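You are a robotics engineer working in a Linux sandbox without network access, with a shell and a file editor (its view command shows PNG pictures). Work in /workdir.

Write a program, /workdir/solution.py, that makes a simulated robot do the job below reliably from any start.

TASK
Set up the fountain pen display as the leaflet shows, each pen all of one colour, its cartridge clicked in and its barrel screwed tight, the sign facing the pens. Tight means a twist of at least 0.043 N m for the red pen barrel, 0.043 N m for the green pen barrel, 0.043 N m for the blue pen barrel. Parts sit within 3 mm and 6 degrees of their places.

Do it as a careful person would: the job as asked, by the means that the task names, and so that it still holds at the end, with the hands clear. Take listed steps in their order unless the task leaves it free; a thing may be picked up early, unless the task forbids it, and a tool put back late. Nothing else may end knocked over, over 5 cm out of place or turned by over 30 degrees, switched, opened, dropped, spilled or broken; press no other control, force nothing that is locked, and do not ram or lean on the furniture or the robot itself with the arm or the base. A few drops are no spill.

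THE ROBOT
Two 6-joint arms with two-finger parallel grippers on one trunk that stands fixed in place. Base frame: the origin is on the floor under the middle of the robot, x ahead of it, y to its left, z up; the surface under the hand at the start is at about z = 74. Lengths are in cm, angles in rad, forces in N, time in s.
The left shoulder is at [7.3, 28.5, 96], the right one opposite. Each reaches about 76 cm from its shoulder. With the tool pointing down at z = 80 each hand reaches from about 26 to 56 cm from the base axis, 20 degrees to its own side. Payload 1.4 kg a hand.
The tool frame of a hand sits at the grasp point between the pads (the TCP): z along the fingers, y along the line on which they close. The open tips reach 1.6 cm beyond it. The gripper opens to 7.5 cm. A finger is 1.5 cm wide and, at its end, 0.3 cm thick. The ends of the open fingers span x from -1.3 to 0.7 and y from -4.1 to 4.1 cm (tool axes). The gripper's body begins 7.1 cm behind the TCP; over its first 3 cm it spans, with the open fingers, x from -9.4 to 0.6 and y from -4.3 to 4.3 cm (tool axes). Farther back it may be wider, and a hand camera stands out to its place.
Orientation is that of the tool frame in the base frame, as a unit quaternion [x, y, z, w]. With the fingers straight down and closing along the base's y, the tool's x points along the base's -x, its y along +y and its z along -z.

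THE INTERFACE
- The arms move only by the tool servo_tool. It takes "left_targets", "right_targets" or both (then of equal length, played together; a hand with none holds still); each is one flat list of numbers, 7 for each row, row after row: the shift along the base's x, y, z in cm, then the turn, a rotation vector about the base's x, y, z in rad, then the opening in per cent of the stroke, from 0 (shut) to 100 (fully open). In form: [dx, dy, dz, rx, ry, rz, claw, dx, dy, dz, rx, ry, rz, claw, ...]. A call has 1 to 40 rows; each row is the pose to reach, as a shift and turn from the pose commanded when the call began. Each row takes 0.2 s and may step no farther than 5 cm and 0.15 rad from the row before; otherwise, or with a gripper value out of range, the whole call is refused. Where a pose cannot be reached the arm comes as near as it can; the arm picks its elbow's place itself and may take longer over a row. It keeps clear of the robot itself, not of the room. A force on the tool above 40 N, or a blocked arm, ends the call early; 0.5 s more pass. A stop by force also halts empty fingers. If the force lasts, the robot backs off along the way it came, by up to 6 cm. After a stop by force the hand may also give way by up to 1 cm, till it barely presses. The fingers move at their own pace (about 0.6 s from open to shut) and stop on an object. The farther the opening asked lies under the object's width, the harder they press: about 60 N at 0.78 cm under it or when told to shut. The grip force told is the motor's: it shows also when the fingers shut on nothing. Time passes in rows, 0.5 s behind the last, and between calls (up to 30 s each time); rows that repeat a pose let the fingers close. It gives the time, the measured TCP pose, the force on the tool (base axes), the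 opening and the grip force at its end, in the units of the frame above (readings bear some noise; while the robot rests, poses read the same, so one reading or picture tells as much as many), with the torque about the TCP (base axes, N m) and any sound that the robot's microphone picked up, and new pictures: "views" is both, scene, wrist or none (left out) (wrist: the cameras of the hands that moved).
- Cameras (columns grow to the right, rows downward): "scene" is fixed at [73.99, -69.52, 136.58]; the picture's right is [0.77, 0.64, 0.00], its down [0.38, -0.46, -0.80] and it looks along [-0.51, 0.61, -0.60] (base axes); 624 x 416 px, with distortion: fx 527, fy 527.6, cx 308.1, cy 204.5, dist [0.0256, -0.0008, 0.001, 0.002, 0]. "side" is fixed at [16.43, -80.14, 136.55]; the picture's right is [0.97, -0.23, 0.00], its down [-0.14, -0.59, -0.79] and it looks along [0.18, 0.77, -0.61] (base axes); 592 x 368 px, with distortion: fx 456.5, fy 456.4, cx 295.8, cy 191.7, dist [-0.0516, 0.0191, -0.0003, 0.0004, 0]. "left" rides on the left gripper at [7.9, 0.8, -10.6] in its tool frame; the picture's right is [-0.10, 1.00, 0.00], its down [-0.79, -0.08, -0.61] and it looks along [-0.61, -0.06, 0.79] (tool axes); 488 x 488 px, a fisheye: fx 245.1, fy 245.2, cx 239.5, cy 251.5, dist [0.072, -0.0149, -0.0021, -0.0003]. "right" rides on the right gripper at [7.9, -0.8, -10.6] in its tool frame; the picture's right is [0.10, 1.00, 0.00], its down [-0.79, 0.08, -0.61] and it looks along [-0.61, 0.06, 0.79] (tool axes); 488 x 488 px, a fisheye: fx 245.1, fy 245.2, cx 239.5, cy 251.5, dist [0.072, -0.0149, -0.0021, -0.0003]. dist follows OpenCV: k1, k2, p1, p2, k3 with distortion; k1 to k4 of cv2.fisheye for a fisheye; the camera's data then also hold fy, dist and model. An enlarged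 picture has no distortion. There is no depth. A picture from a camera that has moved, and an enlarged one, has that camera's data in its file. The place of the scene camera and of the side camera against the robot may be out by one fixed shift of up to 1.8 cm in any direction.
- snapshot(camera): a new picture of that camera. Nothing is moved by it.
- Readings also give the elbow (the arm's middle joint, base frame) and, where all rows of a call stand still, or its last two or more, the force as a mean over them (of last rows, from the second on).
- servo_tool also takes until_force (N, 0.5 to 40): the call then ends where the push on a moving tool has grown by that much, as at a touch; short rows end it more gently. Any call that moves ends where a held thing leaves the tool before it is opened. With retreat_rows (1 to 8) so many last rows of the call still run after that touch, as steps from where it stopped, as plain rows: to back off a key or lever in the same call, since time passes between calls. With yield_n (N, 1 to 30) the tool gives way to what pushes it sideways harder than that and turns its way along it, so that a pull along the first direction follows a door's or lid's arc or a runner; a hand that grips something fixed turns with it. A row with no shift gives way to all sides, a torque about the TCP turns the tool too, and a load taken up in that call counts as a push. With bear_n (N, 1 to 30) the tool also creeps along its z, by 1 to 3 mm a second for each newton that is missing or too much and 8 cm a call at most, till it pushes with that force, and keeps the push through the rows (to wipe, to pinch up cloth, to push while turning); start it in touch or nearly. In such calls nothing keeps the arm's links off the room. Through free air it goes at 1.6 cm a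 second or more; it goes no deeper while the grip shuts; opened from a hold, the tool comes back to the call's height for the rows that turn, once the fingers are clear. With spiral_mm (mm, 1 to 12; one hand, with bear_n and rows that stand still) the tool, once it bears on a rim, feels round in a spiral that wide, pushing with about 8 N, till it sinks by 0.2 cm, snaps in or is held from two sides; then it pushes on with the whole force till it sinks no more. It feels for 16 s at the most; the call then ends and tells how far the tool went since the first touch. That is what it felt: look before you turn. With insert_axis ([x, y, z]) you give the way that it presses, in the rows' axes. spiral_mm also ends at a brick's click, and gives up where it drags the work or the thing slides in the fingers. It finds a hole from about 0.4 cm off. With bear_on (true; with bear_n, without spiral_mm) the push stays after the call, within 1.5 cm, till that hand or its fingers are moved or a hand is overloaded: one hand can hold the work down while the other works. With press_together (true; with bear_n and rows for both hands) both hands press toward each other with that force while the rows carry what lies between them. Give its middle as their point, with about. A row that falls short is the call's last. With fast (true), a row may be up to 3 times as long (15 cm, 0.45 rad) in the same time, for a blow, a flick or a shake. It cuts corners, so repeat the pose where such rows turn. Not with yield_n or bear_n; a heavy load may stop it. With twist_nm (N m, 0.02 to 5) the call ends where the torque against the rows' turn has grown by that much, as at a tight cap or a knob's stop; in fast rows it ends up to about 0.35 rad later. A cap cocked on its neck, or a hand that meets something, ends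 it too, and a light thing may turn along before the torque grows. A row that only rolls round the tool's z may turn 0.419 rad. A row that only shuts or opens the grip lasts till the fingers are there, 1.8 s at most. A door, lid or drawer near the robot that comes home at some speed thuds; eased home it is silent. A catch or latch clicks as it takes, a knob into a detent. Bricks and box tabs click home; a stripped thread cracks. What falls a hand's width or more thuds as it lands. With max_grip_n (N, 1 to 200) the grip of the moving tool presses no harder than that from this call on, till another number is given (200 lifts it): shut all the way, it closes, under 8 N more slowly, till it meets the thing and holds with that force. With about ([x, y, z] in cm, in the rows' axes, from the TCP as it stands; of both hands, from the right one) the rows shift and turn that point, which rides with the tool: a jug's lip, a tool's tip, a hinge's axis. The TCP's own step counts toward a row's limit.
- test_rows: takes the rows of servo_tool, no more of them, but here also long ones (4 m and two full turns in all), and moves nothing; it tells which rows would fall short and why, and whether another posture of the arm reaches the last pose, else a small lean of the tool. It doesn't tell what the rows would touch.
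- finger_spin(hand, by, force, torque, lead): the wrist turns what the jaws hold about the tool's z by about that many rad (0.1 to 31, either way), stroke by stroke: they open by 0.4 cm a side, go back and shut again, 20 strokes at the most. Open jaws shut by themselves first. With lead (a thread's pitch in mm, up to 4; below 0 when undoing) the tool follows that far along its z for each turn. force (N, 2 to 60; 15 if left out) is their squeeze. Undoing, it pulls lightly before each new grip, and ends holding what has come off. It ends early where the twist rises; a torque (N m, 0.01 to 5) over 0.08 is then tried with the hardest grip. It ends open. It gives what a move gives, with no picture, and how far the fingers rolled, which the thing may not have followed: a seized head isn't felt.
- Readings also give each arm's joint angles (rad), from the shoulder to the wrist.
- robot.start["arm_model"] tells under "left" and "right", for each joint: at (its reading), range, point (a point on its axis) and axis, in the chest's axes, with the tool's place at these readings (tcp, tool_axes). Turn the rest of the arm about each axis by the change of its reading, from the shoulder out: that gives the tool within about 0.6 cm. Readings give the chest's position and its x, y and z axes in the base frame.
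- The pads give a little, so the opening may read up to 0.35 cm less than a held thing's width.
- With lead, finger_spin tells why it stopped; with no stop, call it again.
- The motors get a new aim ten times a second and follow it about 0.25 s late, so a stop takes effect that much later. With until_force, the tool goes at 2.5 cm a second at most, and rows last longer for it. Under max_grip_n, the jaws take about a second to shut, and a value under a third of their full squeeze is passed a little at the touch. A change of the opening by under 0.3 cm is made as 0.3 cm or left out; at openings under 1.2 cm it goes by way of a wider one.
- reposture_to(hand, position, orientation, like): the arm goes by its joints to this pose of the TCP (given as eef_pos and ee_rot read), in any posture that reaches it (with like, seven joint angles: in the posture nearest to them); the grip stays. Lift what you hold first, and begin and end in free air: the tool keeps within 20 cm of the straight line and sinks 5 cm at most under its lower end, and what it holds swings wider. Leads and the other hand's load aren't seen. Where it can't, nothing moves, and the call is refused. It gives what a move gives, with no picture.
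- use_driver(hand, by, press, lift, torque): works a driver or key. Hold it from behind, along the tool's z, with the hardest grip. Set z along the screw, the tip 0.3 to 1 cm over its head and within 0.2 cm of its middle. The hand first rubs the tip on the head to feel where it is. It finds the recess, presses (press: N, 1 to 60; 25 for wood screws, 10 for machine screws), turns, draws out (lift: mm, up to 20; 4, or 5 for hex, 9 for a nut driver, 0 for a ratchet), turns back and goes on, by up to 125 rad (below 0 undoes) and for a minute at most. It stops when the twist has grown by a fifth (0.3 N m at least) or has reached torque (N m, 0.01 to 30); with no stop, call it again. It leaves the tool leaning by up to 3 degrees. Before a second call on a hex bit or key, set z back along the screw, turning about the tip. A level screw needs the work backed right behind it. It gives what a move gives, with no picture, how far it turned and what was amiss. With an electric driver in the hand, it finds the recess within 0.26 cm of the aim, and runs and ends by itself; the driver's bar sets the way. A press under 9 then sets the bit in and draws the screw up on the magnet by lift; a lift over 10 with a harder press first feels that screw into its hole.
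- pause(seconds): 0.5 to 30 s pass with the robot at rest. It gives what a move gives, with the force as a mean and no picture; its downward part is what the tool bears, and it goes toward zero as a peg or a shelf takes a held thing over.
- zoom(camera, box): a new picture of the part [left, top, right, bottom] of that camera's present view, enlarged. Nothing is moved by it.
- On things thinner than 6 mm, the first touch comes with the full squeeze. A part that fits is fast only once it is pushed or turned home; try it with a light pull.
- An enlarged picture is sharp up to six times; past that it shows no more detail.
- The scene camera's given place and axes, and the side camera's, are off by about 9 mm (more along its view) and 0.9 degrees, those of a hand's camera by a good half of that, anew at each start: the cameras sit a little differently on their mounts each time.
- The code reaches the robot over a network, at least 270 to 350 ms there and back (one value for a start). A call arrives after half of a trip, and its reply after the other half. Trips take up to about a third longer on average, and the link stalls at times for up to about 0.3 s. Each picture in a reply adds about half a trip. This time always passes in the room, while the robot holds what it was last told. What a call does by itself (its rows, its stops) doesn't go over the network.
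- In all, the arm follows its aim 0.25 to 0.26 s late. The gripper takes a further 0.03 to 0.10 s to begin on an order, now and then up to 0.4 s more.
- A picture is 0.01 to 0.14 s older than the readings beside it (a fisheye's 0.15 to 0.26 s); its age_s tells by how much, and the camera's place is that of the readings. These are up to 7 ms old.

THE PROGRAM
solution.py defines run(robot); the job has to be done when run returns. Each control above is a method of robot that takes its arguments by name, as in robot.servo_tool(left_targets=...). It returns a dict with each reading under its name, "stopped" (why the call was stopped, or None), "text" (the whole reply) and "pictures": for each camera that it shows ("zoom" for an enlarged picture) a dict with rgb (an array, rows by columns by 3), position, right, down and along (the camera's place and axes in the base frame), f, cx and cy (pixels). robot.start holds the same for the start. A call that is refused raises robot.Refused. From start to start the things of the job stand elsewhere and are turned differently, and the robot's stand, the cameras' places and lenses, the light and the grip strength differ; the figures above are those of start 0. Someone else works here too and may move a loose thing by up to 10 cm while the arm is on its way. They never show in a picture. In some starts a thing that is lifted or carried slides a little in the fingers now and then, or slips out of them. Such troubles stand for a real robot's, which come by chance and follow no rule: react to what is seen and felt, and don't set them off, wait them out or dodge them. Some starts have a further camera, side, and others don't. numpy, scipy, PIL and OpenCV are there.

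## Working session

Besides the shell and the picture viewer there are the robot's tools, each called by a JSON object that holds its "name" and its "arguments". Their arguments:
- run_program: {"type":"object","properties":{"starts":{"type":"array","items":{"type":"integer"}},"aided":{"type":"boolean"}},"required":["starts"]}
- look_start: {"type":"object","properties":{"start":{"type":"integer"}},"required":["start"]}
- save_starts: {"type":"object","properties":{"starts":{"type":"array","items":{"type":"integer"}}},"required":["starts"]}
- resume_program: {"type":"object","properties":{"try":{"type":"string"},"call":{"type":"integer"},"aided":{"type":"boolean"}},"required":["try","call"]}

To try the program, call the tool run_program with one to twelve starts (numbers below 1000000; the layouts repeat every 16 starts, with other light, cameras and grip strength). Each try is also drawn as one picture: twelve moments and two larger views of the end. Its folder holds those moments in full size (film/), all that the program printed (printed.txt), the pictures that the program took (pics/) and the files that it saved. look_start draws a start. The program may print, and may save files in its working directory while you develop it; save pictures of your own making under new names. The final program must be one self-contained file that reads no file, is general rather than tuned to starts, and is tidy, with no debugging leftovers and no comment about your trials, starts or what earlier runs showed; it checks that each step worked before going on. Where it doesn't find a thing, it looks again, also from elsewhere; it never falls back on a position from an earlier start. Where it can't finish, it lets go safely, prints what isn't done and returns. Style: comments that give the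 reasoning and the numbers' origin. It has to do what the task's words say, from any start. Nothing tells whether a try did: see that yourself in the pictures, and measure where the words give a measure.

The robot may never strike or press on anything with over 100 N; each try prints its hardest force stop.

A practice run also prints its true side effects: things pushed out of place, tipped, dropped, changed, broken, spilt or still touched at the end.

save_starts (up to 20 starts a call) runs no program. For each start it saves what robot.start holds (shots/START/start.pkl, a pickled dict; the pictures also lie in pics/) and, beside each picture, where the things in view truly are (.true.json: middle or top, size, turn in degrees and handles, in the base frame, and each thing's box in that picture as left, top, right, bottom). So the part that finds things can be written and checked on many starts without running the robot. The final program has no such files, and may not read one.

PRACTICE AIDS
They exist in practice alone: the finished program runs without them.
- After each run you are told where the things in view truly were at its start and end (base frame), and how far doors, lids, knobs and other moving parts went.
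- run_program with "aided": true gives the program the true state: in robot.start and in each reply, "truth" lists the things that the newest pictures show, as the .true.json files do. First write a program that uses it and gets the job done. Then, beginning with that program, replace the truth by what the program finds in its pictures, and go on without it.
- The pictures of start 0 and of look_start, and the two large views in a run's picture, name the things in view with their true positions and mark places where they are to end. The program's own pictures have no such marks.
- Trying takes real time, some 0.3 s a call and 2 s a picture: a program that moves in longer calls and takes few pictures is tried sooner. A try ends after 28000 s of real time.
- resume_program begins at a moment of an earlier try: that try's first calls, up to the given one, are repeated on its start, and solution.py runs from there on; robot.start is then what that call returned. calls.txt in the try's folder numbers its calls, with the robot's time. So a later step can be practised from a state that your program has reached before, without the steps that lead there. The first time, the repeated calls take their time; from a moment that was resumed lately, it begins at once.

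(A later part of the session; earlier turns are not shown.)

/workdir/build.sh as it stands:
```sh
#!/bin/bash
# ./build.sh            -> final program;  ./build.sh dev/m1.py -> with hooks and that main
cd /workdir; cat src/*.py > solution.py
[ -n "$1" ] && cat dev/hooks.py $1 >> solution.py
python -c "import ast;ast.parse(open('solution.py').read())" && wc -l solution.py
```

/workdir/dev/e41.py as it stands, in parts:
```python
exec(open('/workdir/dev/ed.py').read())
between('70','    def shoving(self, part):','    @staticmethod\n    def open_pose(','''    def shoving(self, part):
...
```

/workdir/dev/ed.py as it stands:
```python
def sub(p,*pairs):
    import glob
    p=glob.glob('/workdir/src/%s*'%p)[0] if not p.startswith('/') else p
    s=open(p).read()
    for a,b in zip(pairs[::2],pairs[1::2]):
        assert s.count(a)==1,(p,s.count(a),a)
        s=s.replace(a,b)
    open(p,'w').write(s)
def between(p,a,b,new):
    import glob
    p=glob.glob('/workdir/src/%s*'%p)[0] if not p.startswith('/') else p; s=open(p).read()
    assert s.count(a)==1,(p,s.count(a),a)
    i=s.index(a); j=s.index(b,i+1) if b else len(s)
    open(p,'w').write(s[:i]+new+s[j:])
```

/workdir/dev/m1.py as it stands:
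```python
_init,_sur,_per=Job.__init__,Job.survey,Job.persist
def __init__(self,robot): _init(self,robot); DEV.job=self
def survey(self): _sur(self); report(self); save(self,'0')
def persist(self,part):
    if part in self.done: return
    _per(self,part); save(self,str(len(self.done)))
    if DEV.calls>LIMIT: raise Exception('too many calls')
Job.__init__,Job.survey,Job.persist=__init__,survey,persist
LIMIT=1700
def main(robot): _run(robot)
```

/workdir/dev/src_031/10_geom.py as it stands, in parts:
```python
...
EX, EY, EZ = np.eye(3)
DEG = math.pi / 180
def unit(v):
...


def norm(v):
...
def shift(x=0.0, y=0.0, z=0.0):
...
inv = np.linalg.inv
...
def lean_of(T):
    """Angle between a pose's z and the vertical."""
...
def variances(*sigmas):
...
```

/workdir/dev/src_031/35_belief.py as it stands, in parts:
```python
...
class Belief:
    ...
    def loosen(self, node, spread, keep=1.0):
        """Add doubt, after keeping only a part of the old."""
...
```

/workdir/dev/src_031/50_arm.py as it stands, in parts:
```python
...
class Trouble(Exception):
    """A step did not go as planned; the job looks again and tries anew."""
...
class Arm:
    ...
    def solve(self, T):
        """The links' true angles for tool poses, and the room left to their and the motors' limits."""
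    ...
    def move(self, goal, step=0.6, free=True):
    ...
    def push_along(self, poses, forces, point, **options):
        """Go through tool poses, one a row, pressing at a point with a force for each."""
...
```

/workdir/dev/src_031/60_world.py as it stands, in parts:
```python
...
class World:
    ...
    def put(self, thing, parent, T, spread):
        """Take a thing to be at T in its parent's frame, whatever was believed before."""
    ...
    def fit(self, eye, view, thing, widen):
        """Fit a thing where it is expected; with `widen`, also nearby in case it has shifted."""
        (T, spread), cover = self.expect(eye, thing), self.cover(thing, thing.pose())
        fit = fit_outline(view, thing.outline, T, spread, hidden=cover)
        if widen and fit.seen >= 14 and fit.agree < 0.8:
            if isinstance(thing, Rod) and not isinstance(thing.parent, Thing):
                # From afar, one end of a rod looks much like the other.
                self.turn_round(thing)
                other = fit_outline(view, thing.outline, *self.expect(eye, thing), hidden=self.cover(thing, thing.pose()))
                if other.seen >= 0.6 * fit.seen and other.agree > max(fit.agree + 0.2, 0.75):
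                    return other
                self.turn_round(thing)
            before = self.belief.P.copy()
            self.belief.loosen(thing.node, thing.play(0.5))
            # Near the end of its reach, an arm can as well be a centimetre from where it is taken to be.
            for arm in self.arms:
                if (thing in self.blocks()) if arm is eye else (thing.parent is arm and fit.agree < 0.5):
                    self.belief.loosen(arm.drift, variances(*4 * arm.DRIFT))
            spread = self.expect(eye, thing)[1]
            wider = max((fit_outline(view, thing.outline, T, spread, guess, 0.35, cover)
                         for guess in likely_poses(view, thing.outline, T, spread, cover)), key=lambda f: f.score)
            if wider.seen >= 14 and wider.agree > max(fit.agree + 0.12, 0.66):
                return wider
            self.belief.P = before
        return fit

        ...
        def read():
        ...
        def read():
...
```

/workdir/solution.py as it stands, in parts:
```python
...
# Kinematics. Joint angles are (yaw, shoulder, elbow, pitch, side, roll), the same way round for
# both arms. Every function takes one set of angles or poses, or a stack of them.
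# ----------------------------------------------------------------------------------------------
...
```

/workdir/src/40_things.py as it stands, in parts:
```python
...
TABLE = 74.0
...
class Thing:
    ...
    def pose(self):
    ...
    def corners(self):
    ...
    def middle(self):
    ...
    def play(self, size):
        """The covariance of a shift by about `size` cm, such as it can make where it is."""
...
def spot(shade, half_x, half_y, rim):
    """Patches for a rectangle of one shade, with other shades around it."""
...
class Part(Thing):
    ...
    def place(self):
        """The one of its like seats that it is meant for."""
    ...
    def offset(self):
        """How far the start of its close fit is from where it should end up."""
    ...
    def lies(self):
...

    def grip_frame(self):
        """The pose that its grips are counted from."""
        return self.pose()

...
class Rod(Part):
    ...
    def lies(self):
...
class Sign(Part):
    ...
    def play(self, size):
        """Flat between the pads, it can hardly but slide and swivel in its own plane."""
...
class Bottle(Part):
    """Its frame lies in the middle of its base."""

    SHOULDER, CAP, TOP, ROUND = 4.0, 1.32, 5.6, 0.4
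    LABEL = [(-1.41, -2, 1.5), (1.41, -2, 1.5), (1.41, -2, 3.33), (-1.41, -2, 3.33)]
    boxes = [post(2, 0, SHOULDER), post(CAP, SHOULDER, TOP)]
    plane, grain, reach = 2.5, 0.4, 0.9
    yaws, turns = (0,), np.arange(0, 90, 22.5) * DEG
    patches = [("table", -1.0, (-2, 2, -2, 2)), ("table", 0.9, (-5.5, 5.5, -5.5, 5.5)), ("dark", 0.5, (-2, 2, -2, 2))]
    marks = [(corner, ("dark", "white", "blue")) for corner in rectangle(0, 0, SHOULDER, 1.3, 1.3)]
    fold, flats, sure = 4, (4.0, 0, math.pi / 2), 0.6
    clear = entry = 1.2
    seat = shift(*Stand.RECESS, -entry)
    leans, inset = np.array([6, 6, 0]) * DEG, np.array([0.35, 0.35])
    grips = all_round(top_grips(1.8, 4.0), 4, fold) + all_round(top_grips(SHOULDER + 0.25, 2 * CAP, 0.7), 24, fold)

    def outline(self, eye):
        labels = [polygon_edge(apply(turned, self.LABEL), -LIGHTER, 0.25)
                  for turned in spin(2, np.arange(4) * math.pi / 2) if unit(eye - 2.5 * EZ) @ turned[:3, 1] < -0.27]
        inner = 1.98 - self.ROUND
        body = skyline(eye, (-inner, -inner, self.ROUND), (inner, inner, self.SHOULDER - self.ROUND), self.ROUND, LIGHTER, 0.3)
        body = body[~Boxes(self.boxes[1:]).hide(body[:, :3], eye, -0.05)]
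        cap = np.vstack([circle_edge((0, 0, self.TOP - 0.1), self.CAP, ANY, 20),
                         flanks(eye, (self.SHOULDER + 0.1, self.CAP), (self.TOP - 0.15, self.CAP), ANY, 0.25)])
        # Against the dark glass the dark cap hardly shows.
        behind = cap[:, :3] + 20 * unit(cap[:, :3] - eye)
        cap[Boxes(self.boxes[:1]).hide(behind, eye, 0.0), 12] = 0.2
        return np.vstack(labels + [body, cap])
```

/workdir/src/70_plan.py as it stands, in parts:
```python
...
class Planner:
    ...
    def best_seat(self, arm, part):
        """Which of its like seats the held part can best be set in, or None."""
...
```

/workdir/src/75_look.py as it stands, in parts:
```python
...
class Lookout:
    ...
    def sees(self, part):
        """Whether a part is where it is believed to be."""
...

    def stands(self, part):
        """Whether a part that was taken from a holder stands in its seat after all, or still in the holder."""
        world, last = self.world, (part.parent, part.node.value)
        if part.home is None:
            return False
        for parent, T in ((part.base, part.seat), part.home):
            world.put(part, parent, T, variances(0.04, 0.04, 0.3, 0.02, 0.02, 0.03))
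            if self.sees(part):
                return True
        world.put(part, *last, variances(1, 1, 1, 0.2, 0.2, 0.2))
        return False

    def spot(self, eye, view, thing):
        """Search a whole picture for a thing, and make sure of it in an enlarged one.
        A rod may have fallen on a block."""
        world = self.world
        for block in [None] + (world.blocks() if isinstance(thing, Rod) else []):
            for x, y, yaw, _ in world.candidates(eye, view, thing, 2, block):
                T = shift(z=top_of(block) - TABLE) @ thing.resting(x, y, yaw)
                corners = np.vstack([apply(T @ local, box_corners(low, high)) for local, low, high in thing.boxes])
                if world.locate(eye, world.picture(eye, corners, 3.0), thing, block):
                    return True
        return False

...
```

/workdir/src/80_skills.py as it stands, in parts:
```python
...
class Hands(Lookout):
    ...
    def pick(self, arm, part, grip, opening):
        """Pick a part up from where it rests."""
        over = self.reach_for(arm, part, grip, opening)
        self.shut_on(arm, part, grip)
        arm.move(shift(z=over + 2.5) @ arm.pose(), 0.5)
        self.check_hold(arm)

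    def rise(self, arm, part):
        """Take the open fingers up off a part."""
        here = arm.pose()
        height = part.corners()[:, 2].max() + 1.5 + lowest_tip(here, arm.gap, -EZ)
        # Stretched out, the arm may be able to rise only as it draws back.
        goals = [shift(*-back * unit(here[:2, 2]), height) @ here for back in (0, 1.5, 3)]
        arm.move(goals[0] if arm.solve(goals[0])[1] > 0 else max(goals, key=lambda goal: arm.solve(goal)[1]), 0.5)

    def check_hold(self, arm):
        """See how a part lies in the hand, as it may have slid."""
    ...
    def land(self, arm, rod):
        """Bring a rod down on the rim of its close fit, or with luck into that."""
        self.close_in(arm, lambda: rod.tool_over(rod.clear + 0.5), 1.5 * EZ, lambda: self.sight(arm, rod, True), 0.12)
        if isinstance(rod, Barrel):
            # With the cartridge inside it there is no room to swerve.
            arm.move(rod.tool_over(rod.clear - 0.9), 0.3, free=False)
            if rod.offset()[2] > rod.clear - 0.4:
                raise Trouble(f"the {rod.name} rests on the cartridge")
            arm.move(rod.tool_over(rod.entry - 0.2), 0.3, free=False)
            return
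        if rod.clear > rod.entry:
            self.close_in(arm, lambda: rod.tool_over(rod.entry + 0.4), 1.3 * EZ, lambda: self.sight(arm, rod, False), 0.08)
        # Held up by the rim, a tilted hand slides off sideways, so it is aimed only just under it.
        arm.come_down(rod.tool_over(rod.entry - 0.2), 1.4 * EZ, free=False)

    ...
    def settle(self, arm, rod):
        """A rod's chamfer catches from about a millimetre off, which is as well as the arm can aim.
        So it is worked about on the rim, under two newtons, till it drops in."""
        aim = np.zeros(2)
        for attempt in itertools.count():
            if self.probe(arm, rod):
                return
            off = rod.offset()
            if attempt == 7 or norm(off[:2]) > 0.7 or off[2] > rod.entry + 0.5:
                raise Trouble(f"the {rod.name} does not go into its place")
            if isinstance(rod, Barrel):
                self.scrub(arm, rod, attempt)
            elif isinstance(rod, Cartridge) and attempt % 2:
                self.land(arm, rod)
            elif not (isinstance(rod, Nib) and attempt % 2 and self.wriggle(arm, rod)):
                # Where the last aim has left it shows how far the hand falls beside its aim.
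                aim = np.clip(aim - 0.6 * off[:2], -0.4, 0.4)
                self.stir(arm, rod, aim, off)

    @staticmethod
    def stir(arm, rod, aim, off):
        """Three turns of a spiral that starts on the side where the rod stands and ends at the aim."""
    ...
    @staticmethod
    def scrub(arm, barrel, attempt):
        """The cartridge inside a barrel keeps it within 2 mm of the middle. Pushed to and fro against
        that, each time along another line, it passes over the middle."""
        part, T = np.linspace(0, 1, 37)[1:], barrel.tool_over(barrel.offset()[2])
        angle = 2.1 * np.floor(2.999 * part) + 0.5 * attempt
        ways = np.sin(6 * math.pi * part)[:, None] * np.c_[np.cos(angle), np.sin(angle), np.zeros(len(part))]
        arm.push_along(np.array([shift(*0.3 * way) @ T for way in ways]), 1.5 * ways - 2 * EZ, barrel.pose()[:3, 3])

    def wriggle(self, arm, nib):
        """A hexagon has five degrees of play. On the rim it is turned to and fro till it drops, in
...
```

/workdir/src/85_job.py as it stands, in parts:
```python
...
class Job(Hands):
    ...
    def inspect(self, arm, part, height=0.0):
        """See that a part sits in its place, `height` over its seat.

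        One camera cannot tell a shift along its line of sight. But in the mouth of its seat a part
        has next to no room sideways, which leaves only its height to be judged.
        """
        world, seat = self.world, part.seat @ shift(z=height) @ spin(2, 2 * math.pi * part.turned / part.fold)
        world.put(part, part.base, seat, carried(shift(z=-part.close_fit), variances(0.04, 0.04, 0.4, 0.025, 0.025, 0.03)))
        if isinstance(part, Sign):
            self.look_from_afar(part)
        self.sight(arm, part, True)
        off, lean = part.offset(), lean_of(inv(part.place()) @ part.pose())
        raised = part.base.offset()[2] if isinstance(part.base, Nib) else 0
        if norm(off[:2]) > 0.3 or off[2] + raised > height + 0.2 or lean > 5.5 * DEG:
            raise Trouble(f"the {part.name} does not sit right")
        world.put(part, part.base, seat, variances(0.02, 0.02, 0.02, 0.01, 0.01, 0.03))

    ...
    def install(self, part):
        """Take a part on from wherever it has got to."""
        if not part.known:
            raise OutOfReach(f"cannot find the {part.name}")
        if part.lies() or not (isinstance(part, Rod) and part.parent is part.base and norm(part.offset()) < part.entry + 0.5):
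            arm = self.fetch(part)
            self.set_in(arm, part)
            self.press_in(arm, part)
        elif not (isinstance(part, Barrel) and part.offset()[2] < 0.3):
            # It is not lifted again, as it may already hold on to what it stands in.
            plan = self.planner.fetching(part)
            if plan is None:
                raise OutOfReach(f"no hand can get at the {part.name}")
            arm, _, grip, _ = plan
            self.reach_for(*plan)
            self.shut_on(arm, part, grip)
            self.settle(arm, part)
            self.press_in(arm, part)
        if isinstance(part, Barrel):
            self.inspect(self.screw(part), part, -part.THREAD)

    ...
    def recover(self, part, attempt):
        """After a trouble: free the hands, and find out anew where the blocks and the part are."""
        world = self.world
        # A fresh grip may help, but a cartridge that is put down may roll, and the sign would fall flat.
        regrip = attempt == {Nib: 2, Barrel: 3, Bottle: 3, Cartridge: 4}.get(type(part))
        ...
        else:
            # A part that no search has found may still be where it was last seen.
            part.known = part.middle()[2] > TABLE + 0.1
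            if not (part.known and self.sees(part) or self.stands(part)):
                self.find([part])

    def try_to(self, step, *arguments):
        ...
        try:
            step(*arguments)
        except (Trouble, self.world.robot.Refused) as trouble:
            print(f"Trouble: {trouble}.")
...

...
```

View /workdir/dev/a.png

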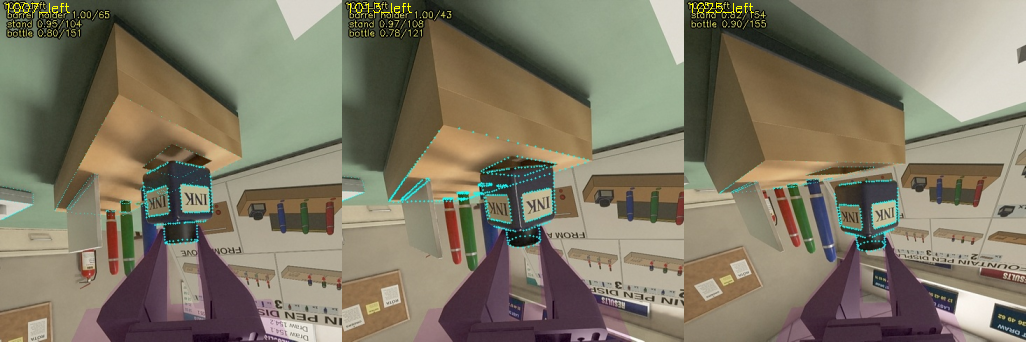

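```bash
cd /workdir && cp -r src dev/src_032 && cat > /tmp/e.py <<'EOF'
exec(open('/workdir/dev/ed.py').read())
between('75','    def stands(self, part):','    def spot(self','''    def stands(self, part):
        """Whether a lost part stands in its seat after all, on the rim of that, or still in its holder."""
        world, last, known = self.world, (part.parent, part.node.value), part.known
        places = [(part.base, part.seat), (part.base, shift(z=part.entry) @ part.seat), part.home]
        for parent, T in filter(None, places):
            world.put(part, parent, T, variances(0.04, 0.04, 0.3, 0.02, 0.02, 0.03))
            if self.sees(part):
                return True
        world.put(part, *last, variances(1, 1, 1, 0.2, 0.2, 0.2))
        part.known = known
        return False

''')
sub('85','''            # A part that no search has found may still be where it was last seen.
            part.known = part.middle()[2] > TABLE + 0.1
            if not (part.known and self.sees(part) or self.stands(part)):
''','''            # A part that no search has found may still be where it was last seen, unless that is in mid-air.
            part.known = part.middle()[2] > TABLE + 0.1
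            rests = part.parent is not None or part.corners()[:, 2].min() < TABLE + 1
            if not (part.known and rests and self.sees(part) or self.stands(part)):
''',
'''        off, lean = part.offset(), lean_of(inv(part.place()) @ part.pose())
        raised = part.base.offset()[2] if isinstance(part.base, Nib) else 0
        if norm(off[:2]) > 0.3 or off[2] + raised > height + 0.2 or lean > 5.5 * DEG:
''','''        if not part.sits(height):
''',
'''        if part.lies() or not (isinstance(part, Rod) and part.parent is part.base and norm(part.offset()) < part.entry + 0.5):
''','''        there = part.parent is part.base and not part.lies() and norm(part.offset()) < part.entry + 0.5
        if there and not isinstance(part, Rod) and part.sits():
            return
        if not (there and isinstance(part, Rod)):
''',
'''        except (Trouble, self.world.robot.Refused) as trouble:''','''        except (Trouble, self.world.robot.Refused, np.linalg.LinAlgError) as trouble:''')
sub('40','''    def grip_frame(self):
        """The pose that its grips are counted from."""''','''    def sits(self, height=0.0):
        """Whether it is in its place, `height` over its seat, as closely as the job asks."""
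        off, lean = self.offset(), lean_of(inv(self.place()) @ self.pose())
        raised = self.base.offset()[2] if isinstance(self.base, Part) else 0
        return norm(off[:2]) < 0.3 and off[2] + raised < height + 0.2 and lean < 5.5 * DEG

    def grip_frame(self):
        """The pose that its grips are counted from."""''',
'''    fold, flats, sure = 4, (4.0, 0, math.pi / 2), 0.6
''','''    fold, flats, sure = 4, (4.0, 0, math.pi / 2), 0.6
    squeeze = 45  # held by its cap any lighter, it swivels when its foot is slid along a wall
''')
sub('80','''            if isinstance(rod, Barrel):
                self.scrub(arm, rod, attempt)
            elif isinstance(rod, Cartridge) and attempt % 2:
''','''            if isinstance(rod, Cartridge) and attempt % 2:
''',
'''                self.stir(arm, rod, aim, off)
''','''                if isinstance(rod, Barrel):
                    self.scrub(arm, rod, aim, attempt)
                else:
                    self.stir(arm, rod, aim, off)
''',
'''    def scrub(arm, barrel, attempt):''','''    def scrub(arm, barrel, aim, attempt):''',
'''        ways = np.sin(6 * math.pi * part)[:, None] * np.c_[np.cos(angle), np.sin(angle), np.zeros(len(part))]
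        arm.push_along(np.array([shift(*0.3 * way) @ T for way in ways]), 1.5 * ways - 2 * EZ, barrel.pose()[:3, 3])
''','''        ways = np.sin(6 * math.pi * part)[:, None] * np.c_[np.cos(angle), np.sin(angle), np.zeros(len(part))]
        ways[:, :2] += aim / 0.3
        arm.push_along(np.array([shift(*0.3 * way) @ T for way in ways]), 1.5 * ways - 2 * EZ, barrel.pose()[:3, 3])
''',
'''        goals = [shift(*-back * unit(here[:2, 2]), height) @ here for back in (0, 1.5, 3)]
        arm.move(goals[0] if arm.solve(goals[0])[1] > 0 else max(goals, key=lambda goal: arm.solve(goal)[1]), 0.5)
''','''        goals = [shift(*-back * unit(here[:2, 2]), height) @ here for back in (0, 1.5, 3)] + [here @ shift(z=-height - 1)]
        arm.move(max(goals, key=lambda goal: min(arm.solve(goal)[1], 0.02)), 0.5)
''',
'''            self.check_hold(arm)
        raise Trouble(f"the {part.name} does not go into its place")
''','''            self.check_hold(arm)
            if self.planner.best_seat(arm, part) is None:  # it has shifted too far in the fingers
                break
        raise Trouble(f"the {part.name} does not go into its place")
''')
sub('60','''            self.belief.loosen(thing.node, thing.play(0.5))
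''','''            # The hand that reaches for the sign sees it edge on, and is no judge of how it has swivelled.
            if not (isinstance(thing, Sign) and {eye, thing.parent} == set(self.arms)):
                self.belief.loosen(thing.node, thing.play(0.5))
''')
EOF
python /tmp/e.py && diff -r dev/src_032 src | grep -c '^[<>]'; sed -i 's/LIMIT=1700/LIMIT=2400/' dev/m1.py; cat src/70_plan.py
```

```text
55


# ----------------------------------------------------------------------------------------------
# Planning: which poses are free, and how to get from one to another.
# ----------------------------------------------------------------------------------------------

TABLE_TOP = [(HERE, (5, -90, 60), (110, 90, TABLE))]
# The robot's deck, post and shoulders, as large as its own guard takes them to be.
TRUNK = [(HERE, (-20, -45, 77), (16.8, 45, 87)), (HERE, (-6, -5, 87), (5, 5, 150)),
         (HERE, (0, 23, 87), (13, 37, 100)), (HERE, (0, -37, 87), (13, -23, 100))]
UPPER_ARM = len(LIMBS[1])
ALL_LIMBS = sum(map(len, LIMBS.values()))
HARD = 7  # a pick that costs more has to be made blind, or by a makeshift grip
# A block may be pushed aside once, well short of the 5 cm by which it may end out of place.
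SHOVE, RUN_UP = 3.2, 1.3


def ball_gaps(a, a_radii, b, b_radii):
    """The least gap between two sets of balls, or between stacks of such sets."""
    a, b = (np.asarray(p - (40, 0, 90), np.float32) for p in (a, b))
    square = (a * a).sum(-1)[..., :, None] + (b * b).sum(-1)[..., None, :] - 2 * a @ np.swapaxes(b, -1, -2)
    return (np.sqrt(np.maximum(square, 0)) - np.float32(a_radii[:, None] + b_radii)).min(axis=(-1, -2))


def load_balls(thing, T):
    """Balls that fill a thing held at T in the tool frame."""
    balls = np.vstack([fill(low, high, max(1.3, np.subtract(high, low).min() / 2.1)) for _, low, high in thing.boxes])
    return np.c_[apply(T, balls[:, :3]), balls[:, 3]]


class Planner:
    def __init__(self, world):
        self.world, self.random, self.unexplored = world, np.random.default_rng(0), []
        self.tried = []  # (arm, tool pose): after a trouble, other poses are preferred to these

    def obstacles(self, ignore=(), table=TABLE_TOP):
        things = self.world.known([*ignore, *(arm.held for arm in self.world.arms)])
        return Boxes(table + TRUNK + self.unexplored + [box for thing in things for box in thing.placed_boxes()])

    def load(self, arm):
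        return None if arm.held is None else load_balls(arm.held, arm.held.node.value)

    def clearance(self, arm, angles, gap, boxes, load=None, alone=False):
        """How far the arm stays from the boxes, from itself and from the other arm, for each posture."""
        centres, radii = arm.balls(angles, gap, load)
        room = (boxes.distance(centres[:, :-UPPER_ARM]) - radii[:-UPPER_ARM]).min(axis=1)
        # The camera and what the hand holds can swing against the arm's own long links.
        own = ball_gaps(centres[:, :-ALL_LIMBS - 7], radii[:-ALL_LIMBS - 7], centres[:, -UPPER_ARM - 2:], radii[-UPPER_ARM - 2:])
        own = np.minimum(own, ball_gaps(centres[:, -ALL_LIMBS - 5:-ALL_LIMBS - 4], radii[-ALL_LIMBS - 5:-ALL_LIMBS - 4],
                                        centres[:, -ALL_LIMBS + 2:], radii[-ALL_LIMBS + 2:]))
        room = np.minimum(room, own + 1.0)
        if not alone:
            other = self.world.other(arm)
            room = np.minimum(room, ball_gaps(centres, radii, *other.balls(other.angles(), other.gap, self.load(other))))
        return room

    def rate(self, arm, poses, gap, lift, touched, spare=0.02):
        """A cost for working at each tool pose, coming down on it from `lift` above; infinite where
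        the joints have not `spare` rad left. The hand may come close to the table and to `touched`."""
        stations = [arm.solve(shift(z=height) @ poses) for height in np.linspace(0, lift, 2 + int(lift / 3))]
        room = np.minimum(stations[0][1], np.min([room for _, room in stations[1:]], axis=0) + 0.02)
        cost, ok = np.full(len(poses), np.inf), room > spare
        if ok.any():
            centres, radii = arm.balls(stations[0][0][ok], gap)
            close = Boxes(TABLE_TOP + [box for thing in touched[1:] for box in thing.placed_boxes()])
            ok[ok] = (close.distance(centres) - radii).min(axis=1) > 0
        if ok.any():
            boxes = self.obstacles(touched, [])
            clear = np.min([self.clearance(arm, angles[ok], gap, boxes, None, True) for angles, _ in stations], axis=0)
            # The last bit of room is dear, since a part never lies in the hand quite as planned.
            cost[ok] = np.where(clear > 0, np.interp(room[ok], (-0.05, 0.08, 0.2), (9, 1, 0))
                                + np.interp(clear, (0, 0.3, 0.6, 1), (4.5, 1, 0.3, 0)), np.inf)
        return cost + self.staleness(arm, poses)

    def staleness(self, arm, poses):
        """A cost for tool poses that are like one that has been tried."""
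        return sum(1.2 * np.exp(-np.square((poses - T)[:, :3] / (0.5, 0.5, 0.5, 4)).sum(axis=(1, 2)))
                   for used, T in self.tried if used is arm)

    def rate_picks(self, arm, part, grips, opening):
        touched = [part] + ([] if part.parent is None else [part.parent])
        poses = np.array([self.open_pose(part, grip, opening) for grip in grips])
        # A hand that cannot see the part on its way down may miss it by a centimetre, which is
        # too much for a makeshift grip.
        blind = self.obstacles([part], []).hide((shift(z=3) @ poses @ arm.mount.value)[:, :3, 3], part.middle(), -0.1)
        return self.rate(arm, poses, opening, 5, touched) + blind * np.where([grip.makeshift for grip in grips], 9, 3)

    def picks(self, arm, part):
        """The best way to pick a part up in each kind of grip, as (cost, grip, opening to come with), best first."""
        grips, found = part.pick_grips(), {}
        # Where a wall is near, the fingers come with less to spare, at the risk of brushing the part.
        for (spare, risk), span in itertools.product(((1.5, 0), (0.9, 0.6), (0.5, 1.6)), {grip.span for grip in grips}):
            some = [grip for grip in grips if grip.span == span and found.get(grip.kind, (np.inf,))[0] > grip.cost + risk + 0.3]
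            if some:
                for grip, cost in zip(some, self.rate_picks(arm, part, some, span + spare)):
                    if cost + grip.cost + risk < found.get(grip.kind, (np.inf,))[0]:
                        found[grip.kind] = (cost + grip.cost + risk, grip, span + spare)
        return sorted(found.values(), key=lambda pick: pick[0])

    def hardship(self, part):
        """The cost of the best way to get a firm hold of a part."""
        return min([cost + 5 * grip.makeshift for arm in self.world.arms for cost, grip, _ in self.picks(arm, part)],
                   default=np.inf)

    def shoving(self, part):
        """How to push a block aside that makes a part hard to get at, if that helps enough:
        (arm, block, the tool's pose before it, direction), or None."""
        plans, now, hand = [], self.hardship(part), hand_balls(0)
        heading, tilt = grid(np.arange(24) * 15 * DEG, np.arange(0, 51, 10) * DEG)
        for block, side in itertools.product(self.world.blocks(), range(4)):
            if now < HARD or block.shoved or Boxes(block.placed_boxes()).distance(part.corners()).min() > 6:
                continue
            rest, (_, low, high) = block.node.value, block.boxes[0]
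            way = (rest @ spin(2, side * math.pi / 2))[:3, 0]
            balls = load_balls(block, shift(*SHOVE * way) @ rest)
            around = self.obstacles([part] + [thing for thing in self.world.things if thing.block() is block], [])
            if (around.distance(balls[:, :3]) - balls[:, 3]).min() < -0.1 or self.world.inland(*balls[:, :2].T).min() == 0:
                continue
            # The shut fingers come down before the middle of its side, and should meet that with their tips.
            tip = rest[:3, 3] - (high[side % 2] + RUN_UP) * way + low[2] / 2 * EZ
            poses = placed(aimed(heading, tilt), tip) @ shift(z=-TIP)
            early = RUN_UP - (Boxes(block.placed_boxes()).distance(apply(poses, hand[:, :3])) - hand[:, 3]).min(axis=1)
            poses[:, :3, 3] -= np.outer(early, way)
            costs = 2 * early + np.square(tilt)
            for stroke in (shift(), shift(*(RUN_UP + SHOVE) * way)):
                block.node.value = stroke @ rest
                costs = costs + np.array([self.rate(arm, stroke @ poses, 0, 6, [None]) for arm in self.world.arms])
            block.node.value = shift(*SHOVE * way) @ rest
            then = self.hardship(part) if np.isfinite(costs).any() else np.inf
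            block.node.value = rest
            if then < now - 3:
                arm, k = np.unravel_index(costs.argmin(), costs.shape)
                plans.append((then + costs.min() / 3, self.world.arms[arm], block, poses[k], way))
        return min(plans, key=lambda plan: plan[0])[1:] if plans else None

    @staticmethod
    def open_pose(part, grip, opening):
        """The tool's pose for a grip while the fingers are still open: one may rest on the table."""
        T, floor = part.grip_frame() @ grip.entry, top_of(part.parent if part.lies() else None)
        return shift(z=max(0, floor + 0.05 + lowest_tip(T, opening, -EZ))) @ T

    def bases(self, part):
        """The part, and what it stands on and in once it is in place."""
        inside = [self.world.cartridges[part.colour]] if isinstance(part, Barrel) else []
        return [part, part.base, self.world.stand] + inside

    def placings(self, arm, part):
        """For each kind of grip with which the arm can set a part in place, the cost of that."""
        best = {}
        for width in {grip.width for grip in part.grips}:
            grips = [grip for grip in part.grips if grip.width == width]
            poses = part.seats()[0] @ np.array([grip.T for grip in grips])
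            for grip, cost in zip(grips, self.rate(arm, poses, width + 1, part.clear + 2.5, self.bases(part))):
                if cost + grip.cost < best.get(grip.kind, np.inf):
                    best[grip.kind] = cost + grip.cost
        return best

    def best_seat(self, arm, part):
        """Which of its like seats the held part can best be set in, or None."""
        poses = part.seats() @ inv(part.node.value)
        cost = self.rate(arm, poses, arm.gap + 1, part.clear + 2.5, self.bases(part), -0.015)
        cost += 0.3 * np.square(arm.solve(poses)[0][:, 4:] * (2, 1)).sum(axis=1)
        return int(cost.argmin()) if np.isfinite(cost.min()) else None

    def arc(self, barrel, axis):
        """The widest arc through which a hand can turn a barrel about an upright axis, or None:
        (arm, grip, heading to start from, heading to end at)."""
        arcs = []
        for arm, grip in itertools.product(self.world.arms, barrel.turning_grips):
            away = apply(inv(axis), arm.chain.base[:3, 3])
            headings = math.atan2(-away[1], -away[0]) + np.arange(-150, 151, 5) * DEG
            costs = self.rate(arm, axis @ spin(2, headings) @ grip.T, grip.width + 1.4, 5, self.bases(barrel))
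            for first, count in itertools.product(range(len(costs)), range(4, 31)):
                some = costs[first:first + count + 1]
                if len(some) > count:
                    arcs.append((30 / count + some.max() + 0.5 * grip.cost, arm, grip, headings[first + count], headings[first]))
        cost, *best = min(arcs, key=lambda arc: arc[0])
        return best if np.isfinite(cost) else None

    def meetings(self, held, gap, part, wanted):
        """The grips of the `wanted` kinds, with their costs, by which a part held at `held` in one
        hand can be taken by the other."""
        own, found = hand_balls(gap + 0.8), []
        for grip in part.grips + part.passing_grips:
            beside = held @ grip.T
            # The robot's own guard keeps hands apart that point nearly the same way.
            if grip.kind in wanted and (beside[2, 2] < math.cos(80 * DEG) or norm(beside[:3, 3]) > 8):
                balls = hand_balls(grip.width + 1.2)
                way = np.array([beside @ shift(z=-back) for back in (0, 2, 5)])
                clear = ball_gaps(apply(way, balls[:, :3]), balls[:, 3], own[:, :3], own[:, 3]).min()
                if clear > 0.2:
                    found.append((wanted[grip.kind] + 2 * max(1.2 - clear, 0) + max(beside[2, 2] + 0.1, 0), grip))
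        return sorted(found, key=lambda meeting: meeting[0])

    def fetching(self, part):
        """The best way to pick a part up so that it can be set in place: by this hand, by the other
        one, or after a change of grip. (arm, part, grip, opening), or None."""
        plans, placings = [], {arm: self.placings(arm, part) for arm in self.world.arms}
        for arm in self.world.arms:
            picks = self.picks(arm, part)
            plans += [(cost + placings[arm][grip.kind] - grip.cost / 2, arm, part, grip, opening)
                      for cost, grip, opening in picks if grip.kind in placings[arm]]
            for cost, grip, opening in picks:
                best = min([plan[0] for plan in plans], default=np.inf)
                if cost + 2 > best:
                    break
                if grip.makeshift or part.passing_grips:
                    plans.append((cost + (5 if grip.makeshift else 14), arm, part, grip, opening))
                meetings = [] if grip.makeshift else self.meetings(inv(grip.T), grip.width, part, placings[self.world.other(arm)])
                if meetings and cost + 2 + meetings[0][0] < best:
                    # So large a part leaves the hands few places to meet, and a slide in the fingers may spoil those.
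                    places = self.handovers(arm, part, inv(grip.T), grip.width, meetings)
                    count = len(list(itertools.islice(places, 60))) if isinstance(part, Sign) else 60
                    if count:
                        plans.append((cost + 2 + meetings[0][0] + (60 - count) / 20, arm, part, grip, opening))
        return min(plans, key=lambda plan: plan[0])[1:] if plans else None

    def free_place(self, arm, part):
        """A tool pose at which the held part rests on bare table, as nearly as the hand lets it."""
        x, y, yaw, roll, lean = grid(np.arange(32, 57, 6), arm.chain.base[1, 3] + np.arange(-32, 17, 6),
                                     *[np.arange(8) * math.pi / 4] * 2, np.array([0, 15, 30, 50, 90]) * DEG)
        poses = spin(2, yaw) @ spin(1, -lean) @ pose(part.resting(0, 0, 0)[:3, :3]) @ spin(2, roll)
        corners = apply(poses, np.vstack([box_corners(low, high) for _, low, high in part.boxes]))
        poses[:, :3, 3] = np.c_[x, y, np.full(len(x), TABLE)] - np.c_[corners.mean(axis=1)[:, :2], corners[..., 2].min(axis=1)]
        tools = poses @ inv(part.node.value)
        around = self.obstacles(table=[]).distance(np.c_[x, y, np.full(len(x), TABLE + 1)])
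        cost = (3 * np.abs(lean - part.rest) + np.maximum(8 - around, 0) + 2 * np.maximum(9 - self.world.inland(x, y), 0)
                + 0.02 * np.abs(y - arm.chain.base[1, 3]) + 0.08 * np.abs(x - 40))
        for some in np.array_split(np.argsort(cost), 24):
            total = cost[some] + self.rate(arm, tools[some], arm.gap + 1.4, 4, [part])
            if np.isfinite(total.min()):
                return tools[some[total.argmin()]]
        raise Trouble(f"no place to put the {part.name} down")

    def handovers(self, giver, part, held, gap, meetings):
        """Where the hands can meet: yields the giver's angles and the taker's grip, best first."""
        if not meetings:
            return
        taker, meetings, load = self.world.other(giver), meetings[:60], load_balls(part, held)
        beside = np.array([held @ grip.T for _, grip in meetings])
        x, y, z, heading, tilt, roll = grid((31, 38, 44, 50), (-10, 0, 10), (82, 88, 94, 100), np.arange(-90, 91, 22.5) * DEG,
                                            np.arange(-15, 91, 15) * DEG, np.arange(-90, 91, 30) * DEG)
        poses = placed(aimed(heading + np.arctan2(y - giver.chain.base[1, 3], x - 6), tilt) @ spin(2, roll), np.c_[x, y, z])
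        angles, room = giver.solve(poses)
        poses, angles, room = (v[room > 0.12] for v in (poses, angles, room))
        boxes, options = self.obstacles([part]), []
        # Should the part fall, it is to fall only a little way, and on bare table.
        below = self.obstacles([part], []).distance(poses[:, :3, 3] * (1, 1, 0) + (0, 0, TABLE + 1))
        given = (np.maximum(0.3 - room, 0) * 4 + 0.05 * (poses[:, 2, 3] - 82) + 0.08 * np.maximum(6 - below, 0)
                 + 0.15 * np.maximum(7 - self.world.inland(*poses[:, :2, 3].T), 0) + self.staleness(giver, poses))
        for k, (cost, _) in enumerate(meetings):
            room = np.minimum(taker.solve(poses @ beside[k])[1], taker.solve(poses @ beside[k] @ shift(z=-6))[1])
            total = np.where(room > 0.1, cost + given + np.maximum(0.3 - room, 0) * 4, np.inf)
            options += [(total[n], n, k) for n in np.argsort(total)[:150] if np.isfinite(total[n])]
        options.sort()
        for first in range(0, len(options), 60):
            _, n, k = (np.array(v) for v in zip(*options[first:first + 60]))
            back = giver.solve(poses[n] @ shift(z=-4))[0]
            ok = np.minimum(self.clearance(giver, angles[n], gap + 1.5, boxes, load, True),
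                            self.clearance(giver, back, gap + 1.5, boxes, None, True)) > 1.5
            mine, my_radii = giver.balls(angles[n], gap, load)
            for distance in (0, 6):
                q = taker.solve(poses[n] @ beside[k] @ shift(z=-distance))[0]
                theirs, radii = taker.balls(q, 3.0)
                ok &= self.clearance(taker, q, 3.0, boxes, None, True) > 1.5
                # The robot's guard goes by the joints' readings, which are some centimetres out.
                ok &= (Boxes(TRUNK).distance(taker.balls(taker.readings(q, 2), 3.0)[0][:, :-UPPER_ARM])
                       - radii[:-UPPER_ARM]).min(axis=1) > 3
                ok &= ball_gaps(mine[:, -ALL_LIMBS:], radii[-ALL_LIMBS:], theirs, radii) > 2.5
                ok &= ball_gaps(theirs[:, -ALL_LIMBS:], radii[-ALL_LIMBS:], mine, my_radii) > 2.5
            for a, b in zip(n[ok], k[ok]):
                yield angles[a], meetings[b][1]

    def route(self, arm, goal):
        """Postures between which the joints can sweep freely, ending at the goal."""
        boxes, load, start = self.obstacles(), self.load(arm), arm.angles()
        gap = max(arm.gap, arm.opening)
        ends = self.clearance(arm, np.array([start, goal]), gap, boxes, load)
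        tips = arm.chain.fk(np.array([start, goal]))
        stops = [start, goal]
        for T, way in itertools.product(tips, ((0, 0, 4), (0, 0, 9))):
            for back in (0, 4, 9):
                angles, room = arm.solve(shift(*way) @ T @ shift(z=-back))
                stops += [angles] if room > 0 else []
        for margin, extra in ((2.0, 25), (1.2, 90), (0.5, 200)):
            spots = self.random.uniform((24, -45, 86), (52, 45, 106), (8 * extra, 3))
            angles, room = arm.solve(placed(aimed(*self.random.uniform((-2.6, -0.2), (2.6, 0.9), (8 * extra, 2)).T), spots))
            nodes = np.vstack([stops, angles[room > 0.05][:extra]])
            nodes = np.vstack([nodes[:2], nodes[2:][self.clearance(arm, nodes[2:], gap, boxes, load) > margin]])

            def free(a, b):
                path = np.linspace(a, b, 3 + int(np.abs(b - a) @ (50, 40, 35, 25, 20, 10) / 1.6))
                # Close to its ends a route need be no freer than they are.
                away = np.linalg.norm(arm.chain.fk(path)[:, None, :3, 3] - tips[:, :3, 3], axis=2)
                need = np.minimum(margin, (ends - 0.1 + 0.15 * away).min(axis=1))
                return bool(np.all(self.clearance(arm, path, gap, boxes, load) >= need))

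            length = np.abs(nodes[:, None] - nodes) @ (3, 2, 2, 1, 1, 0.6) + 0.3
            checked = set()
            for _ in range(4 * extra):
                before = dijkstra(length, indices=1, return_predecessors=True)[1]
                if before[0] < 0:
                    break
                way = [0]
                while way[-1] != 1:
                    way.append(before[way[-1]])
                for a, b in zip(way, way[1:]):
                    if (a, b) not in checked and not free(nodes[a], nodes[b]):
                        length[a, b] = length[b, a] = np.inf
                        break
                    checked.add((a, b))
                else:
                    return nodes[way]
        raise Trouble(f"no free way for the {arm.name} arm")

    def viewpoint(self, arm, point, ignore=(), distance=22, unlike=(), lowest=0, steep=False, bent=False):
        """Angles from which the hand's camera sees a point, or None.

        The view should be near, steep, and from another side than the directions in `unlike`.
        With `bent` the elbow is well bent, so that the joints' errors are easy to tell apart.
        """
        heading, tilt, far, slant = grid(np.arange(-170, 171, 20) * DEG, np.arange(-15, 61, 15) * DEG,
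                                         distance * np.array([1, 1.3, 1.7, 2.2]), (-0.35, 0.05))
        R = aimed(heading, tilt)
        # The point is to lie ahead of the fingertips in the picture, where no part of the hand is.
        ray = unit(np.c_[slant, np.zeros(len(slant)), np.ones(len(slant))])
        poses = placed(R, point - np.einsum("nij,nj->ni", R[:, :3, :3], arm.mount.value[:3, 3] + far[:, None] * ray))
        angles, room = arm.solve(poses)
        sight = np.einsum("nij,nj->ni", R[:, :3, :3], ray)
        cost = far / distance + slant + 3 * np.maximum(0.3 - room, 0) + 0.12 * np.abs(angles - arm.angles()).sum(axis=1)
        cost += 6 * (sight[:, 2] + 1) if steep else 2 * np.maximum(sight[:, 2] + 0.8, 0)
        cost += 20 * bent * np.maximum(0.95 - angles[:, 2] - arm.chain.bend, 0)
        for direction in unlike:
            cost += 6 * np.maximum(sight @ direction - 0.7, 0)
        boxes = self.obstacles()
        hiding = Boxes(TRUNK + [box for thing in self.world.known(ignore) for box in thing.placed_boxes()])
        order = [k for k in np.argsort(cost) if room[k] > 0.03 and poses[k, 2, 3] > lowest and sight[k, 2] < -0.35][:120]
        if order:
            for k, clear in zip(order, self.clearance(arm, angles[order], arm.gap, boxes, self.load(arm))):
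                if clear > 2 and not hiding.hide(point[None], point - far[k] * sight[k], 0.2)[0]:
                    return angles[k]
        return None
```

```bash
cd /workdir && cat > dev/names.py <<'EOF'
import ast,builtins,sys,symtable,re,collections
src=open('/workdir/solution.py').read()
st=symtable.symtable(src,'s','exec'); top={s.get_name() for s in st.get_symbols() if s.is_assigned() or s.is_imported() or s.is_namespace()}
def walk(t):
    for s in t.get_symbols():
        if s.is_global() and s.is_referenced() and s.get_name() not in top and not hasattr(builtins,s.get_name()): print('undefined',s.get_name(),'in',t.get_name())
        if t.get_type()=='function' and s.is_local() and not s.is_referenced() and not s.is_parameter() and s.get_name()!='_' and not any(s.get_name() in [x.get_name() for x in c.get_symbols()] for c in t.get_children()) and not s.get_name().startswith('.'): print('unused local',s.get_name(),'in',t.get_name())
    for c in t.get_children(): walk(c)
walk(st)
tree=ast.parse(src); words=collections.Counter(re.findall(r'\w+',re.sub(r'#.*','',src)))
for n in ast.walk(tree):
    if isinstance(n,(ast.FunctionDef,ast.ClassDef)) and words[n.name]<2 and not n.name.startswith('__'): print('unused def',n.name)
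for n in top:
    if words[n]<2: print('unused top',n)
attrs={n.attr for n in ast.walk(tree) if isinstance(n,ast.Attribute) and isinstance(n.ctx,ast.Store)}
for c in ast.walk(tree):
    if isinstance(c,ast.ClassDef):
        for b in c.body:
            if isinstance(b,ast.Assign):
                for t in b.targets: attrs|={x.id for x in ast.walk(t) if isinstance(x,ast.Name)}
loads={n.attr for n in ast.walk(tree) if isinstance(n,ast.Attribute) and isinstance(n.ctx,ast.Load)}|{n.id for n in ast.walk(tree) if isinstance(n,ast.Name) and isinstance(n.ctx,ast.Load)}
print('attrs never read',attrs-loads)
print('longest line',max(map(len,src.split('\n'))), 'over 120:',sum(len(l)>120 for l in src.split('\n')))
EOF
./build.sh && python dev/names.py && ./build.sh dev/m1.py
```

```text
2939 solution.py
unused local tint in shades
unused local cell in fill
unused local grip in table_grips
unused local T in placed_boxes
unused local cube in hulls
unused local last in spaced
unused local kind in genexpr
unused local into in prepare
unused local unseen in candidates
unused local boxes in rate
unused local T in spot
unused local shades in vote
unused local T in scrub
unused local rows in slide_in
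unused local colours in stages
unused local parts in stages
unused def run
unused top run
attrs never read set()
longest line 130 over 120: 26
3092 solution.py
```

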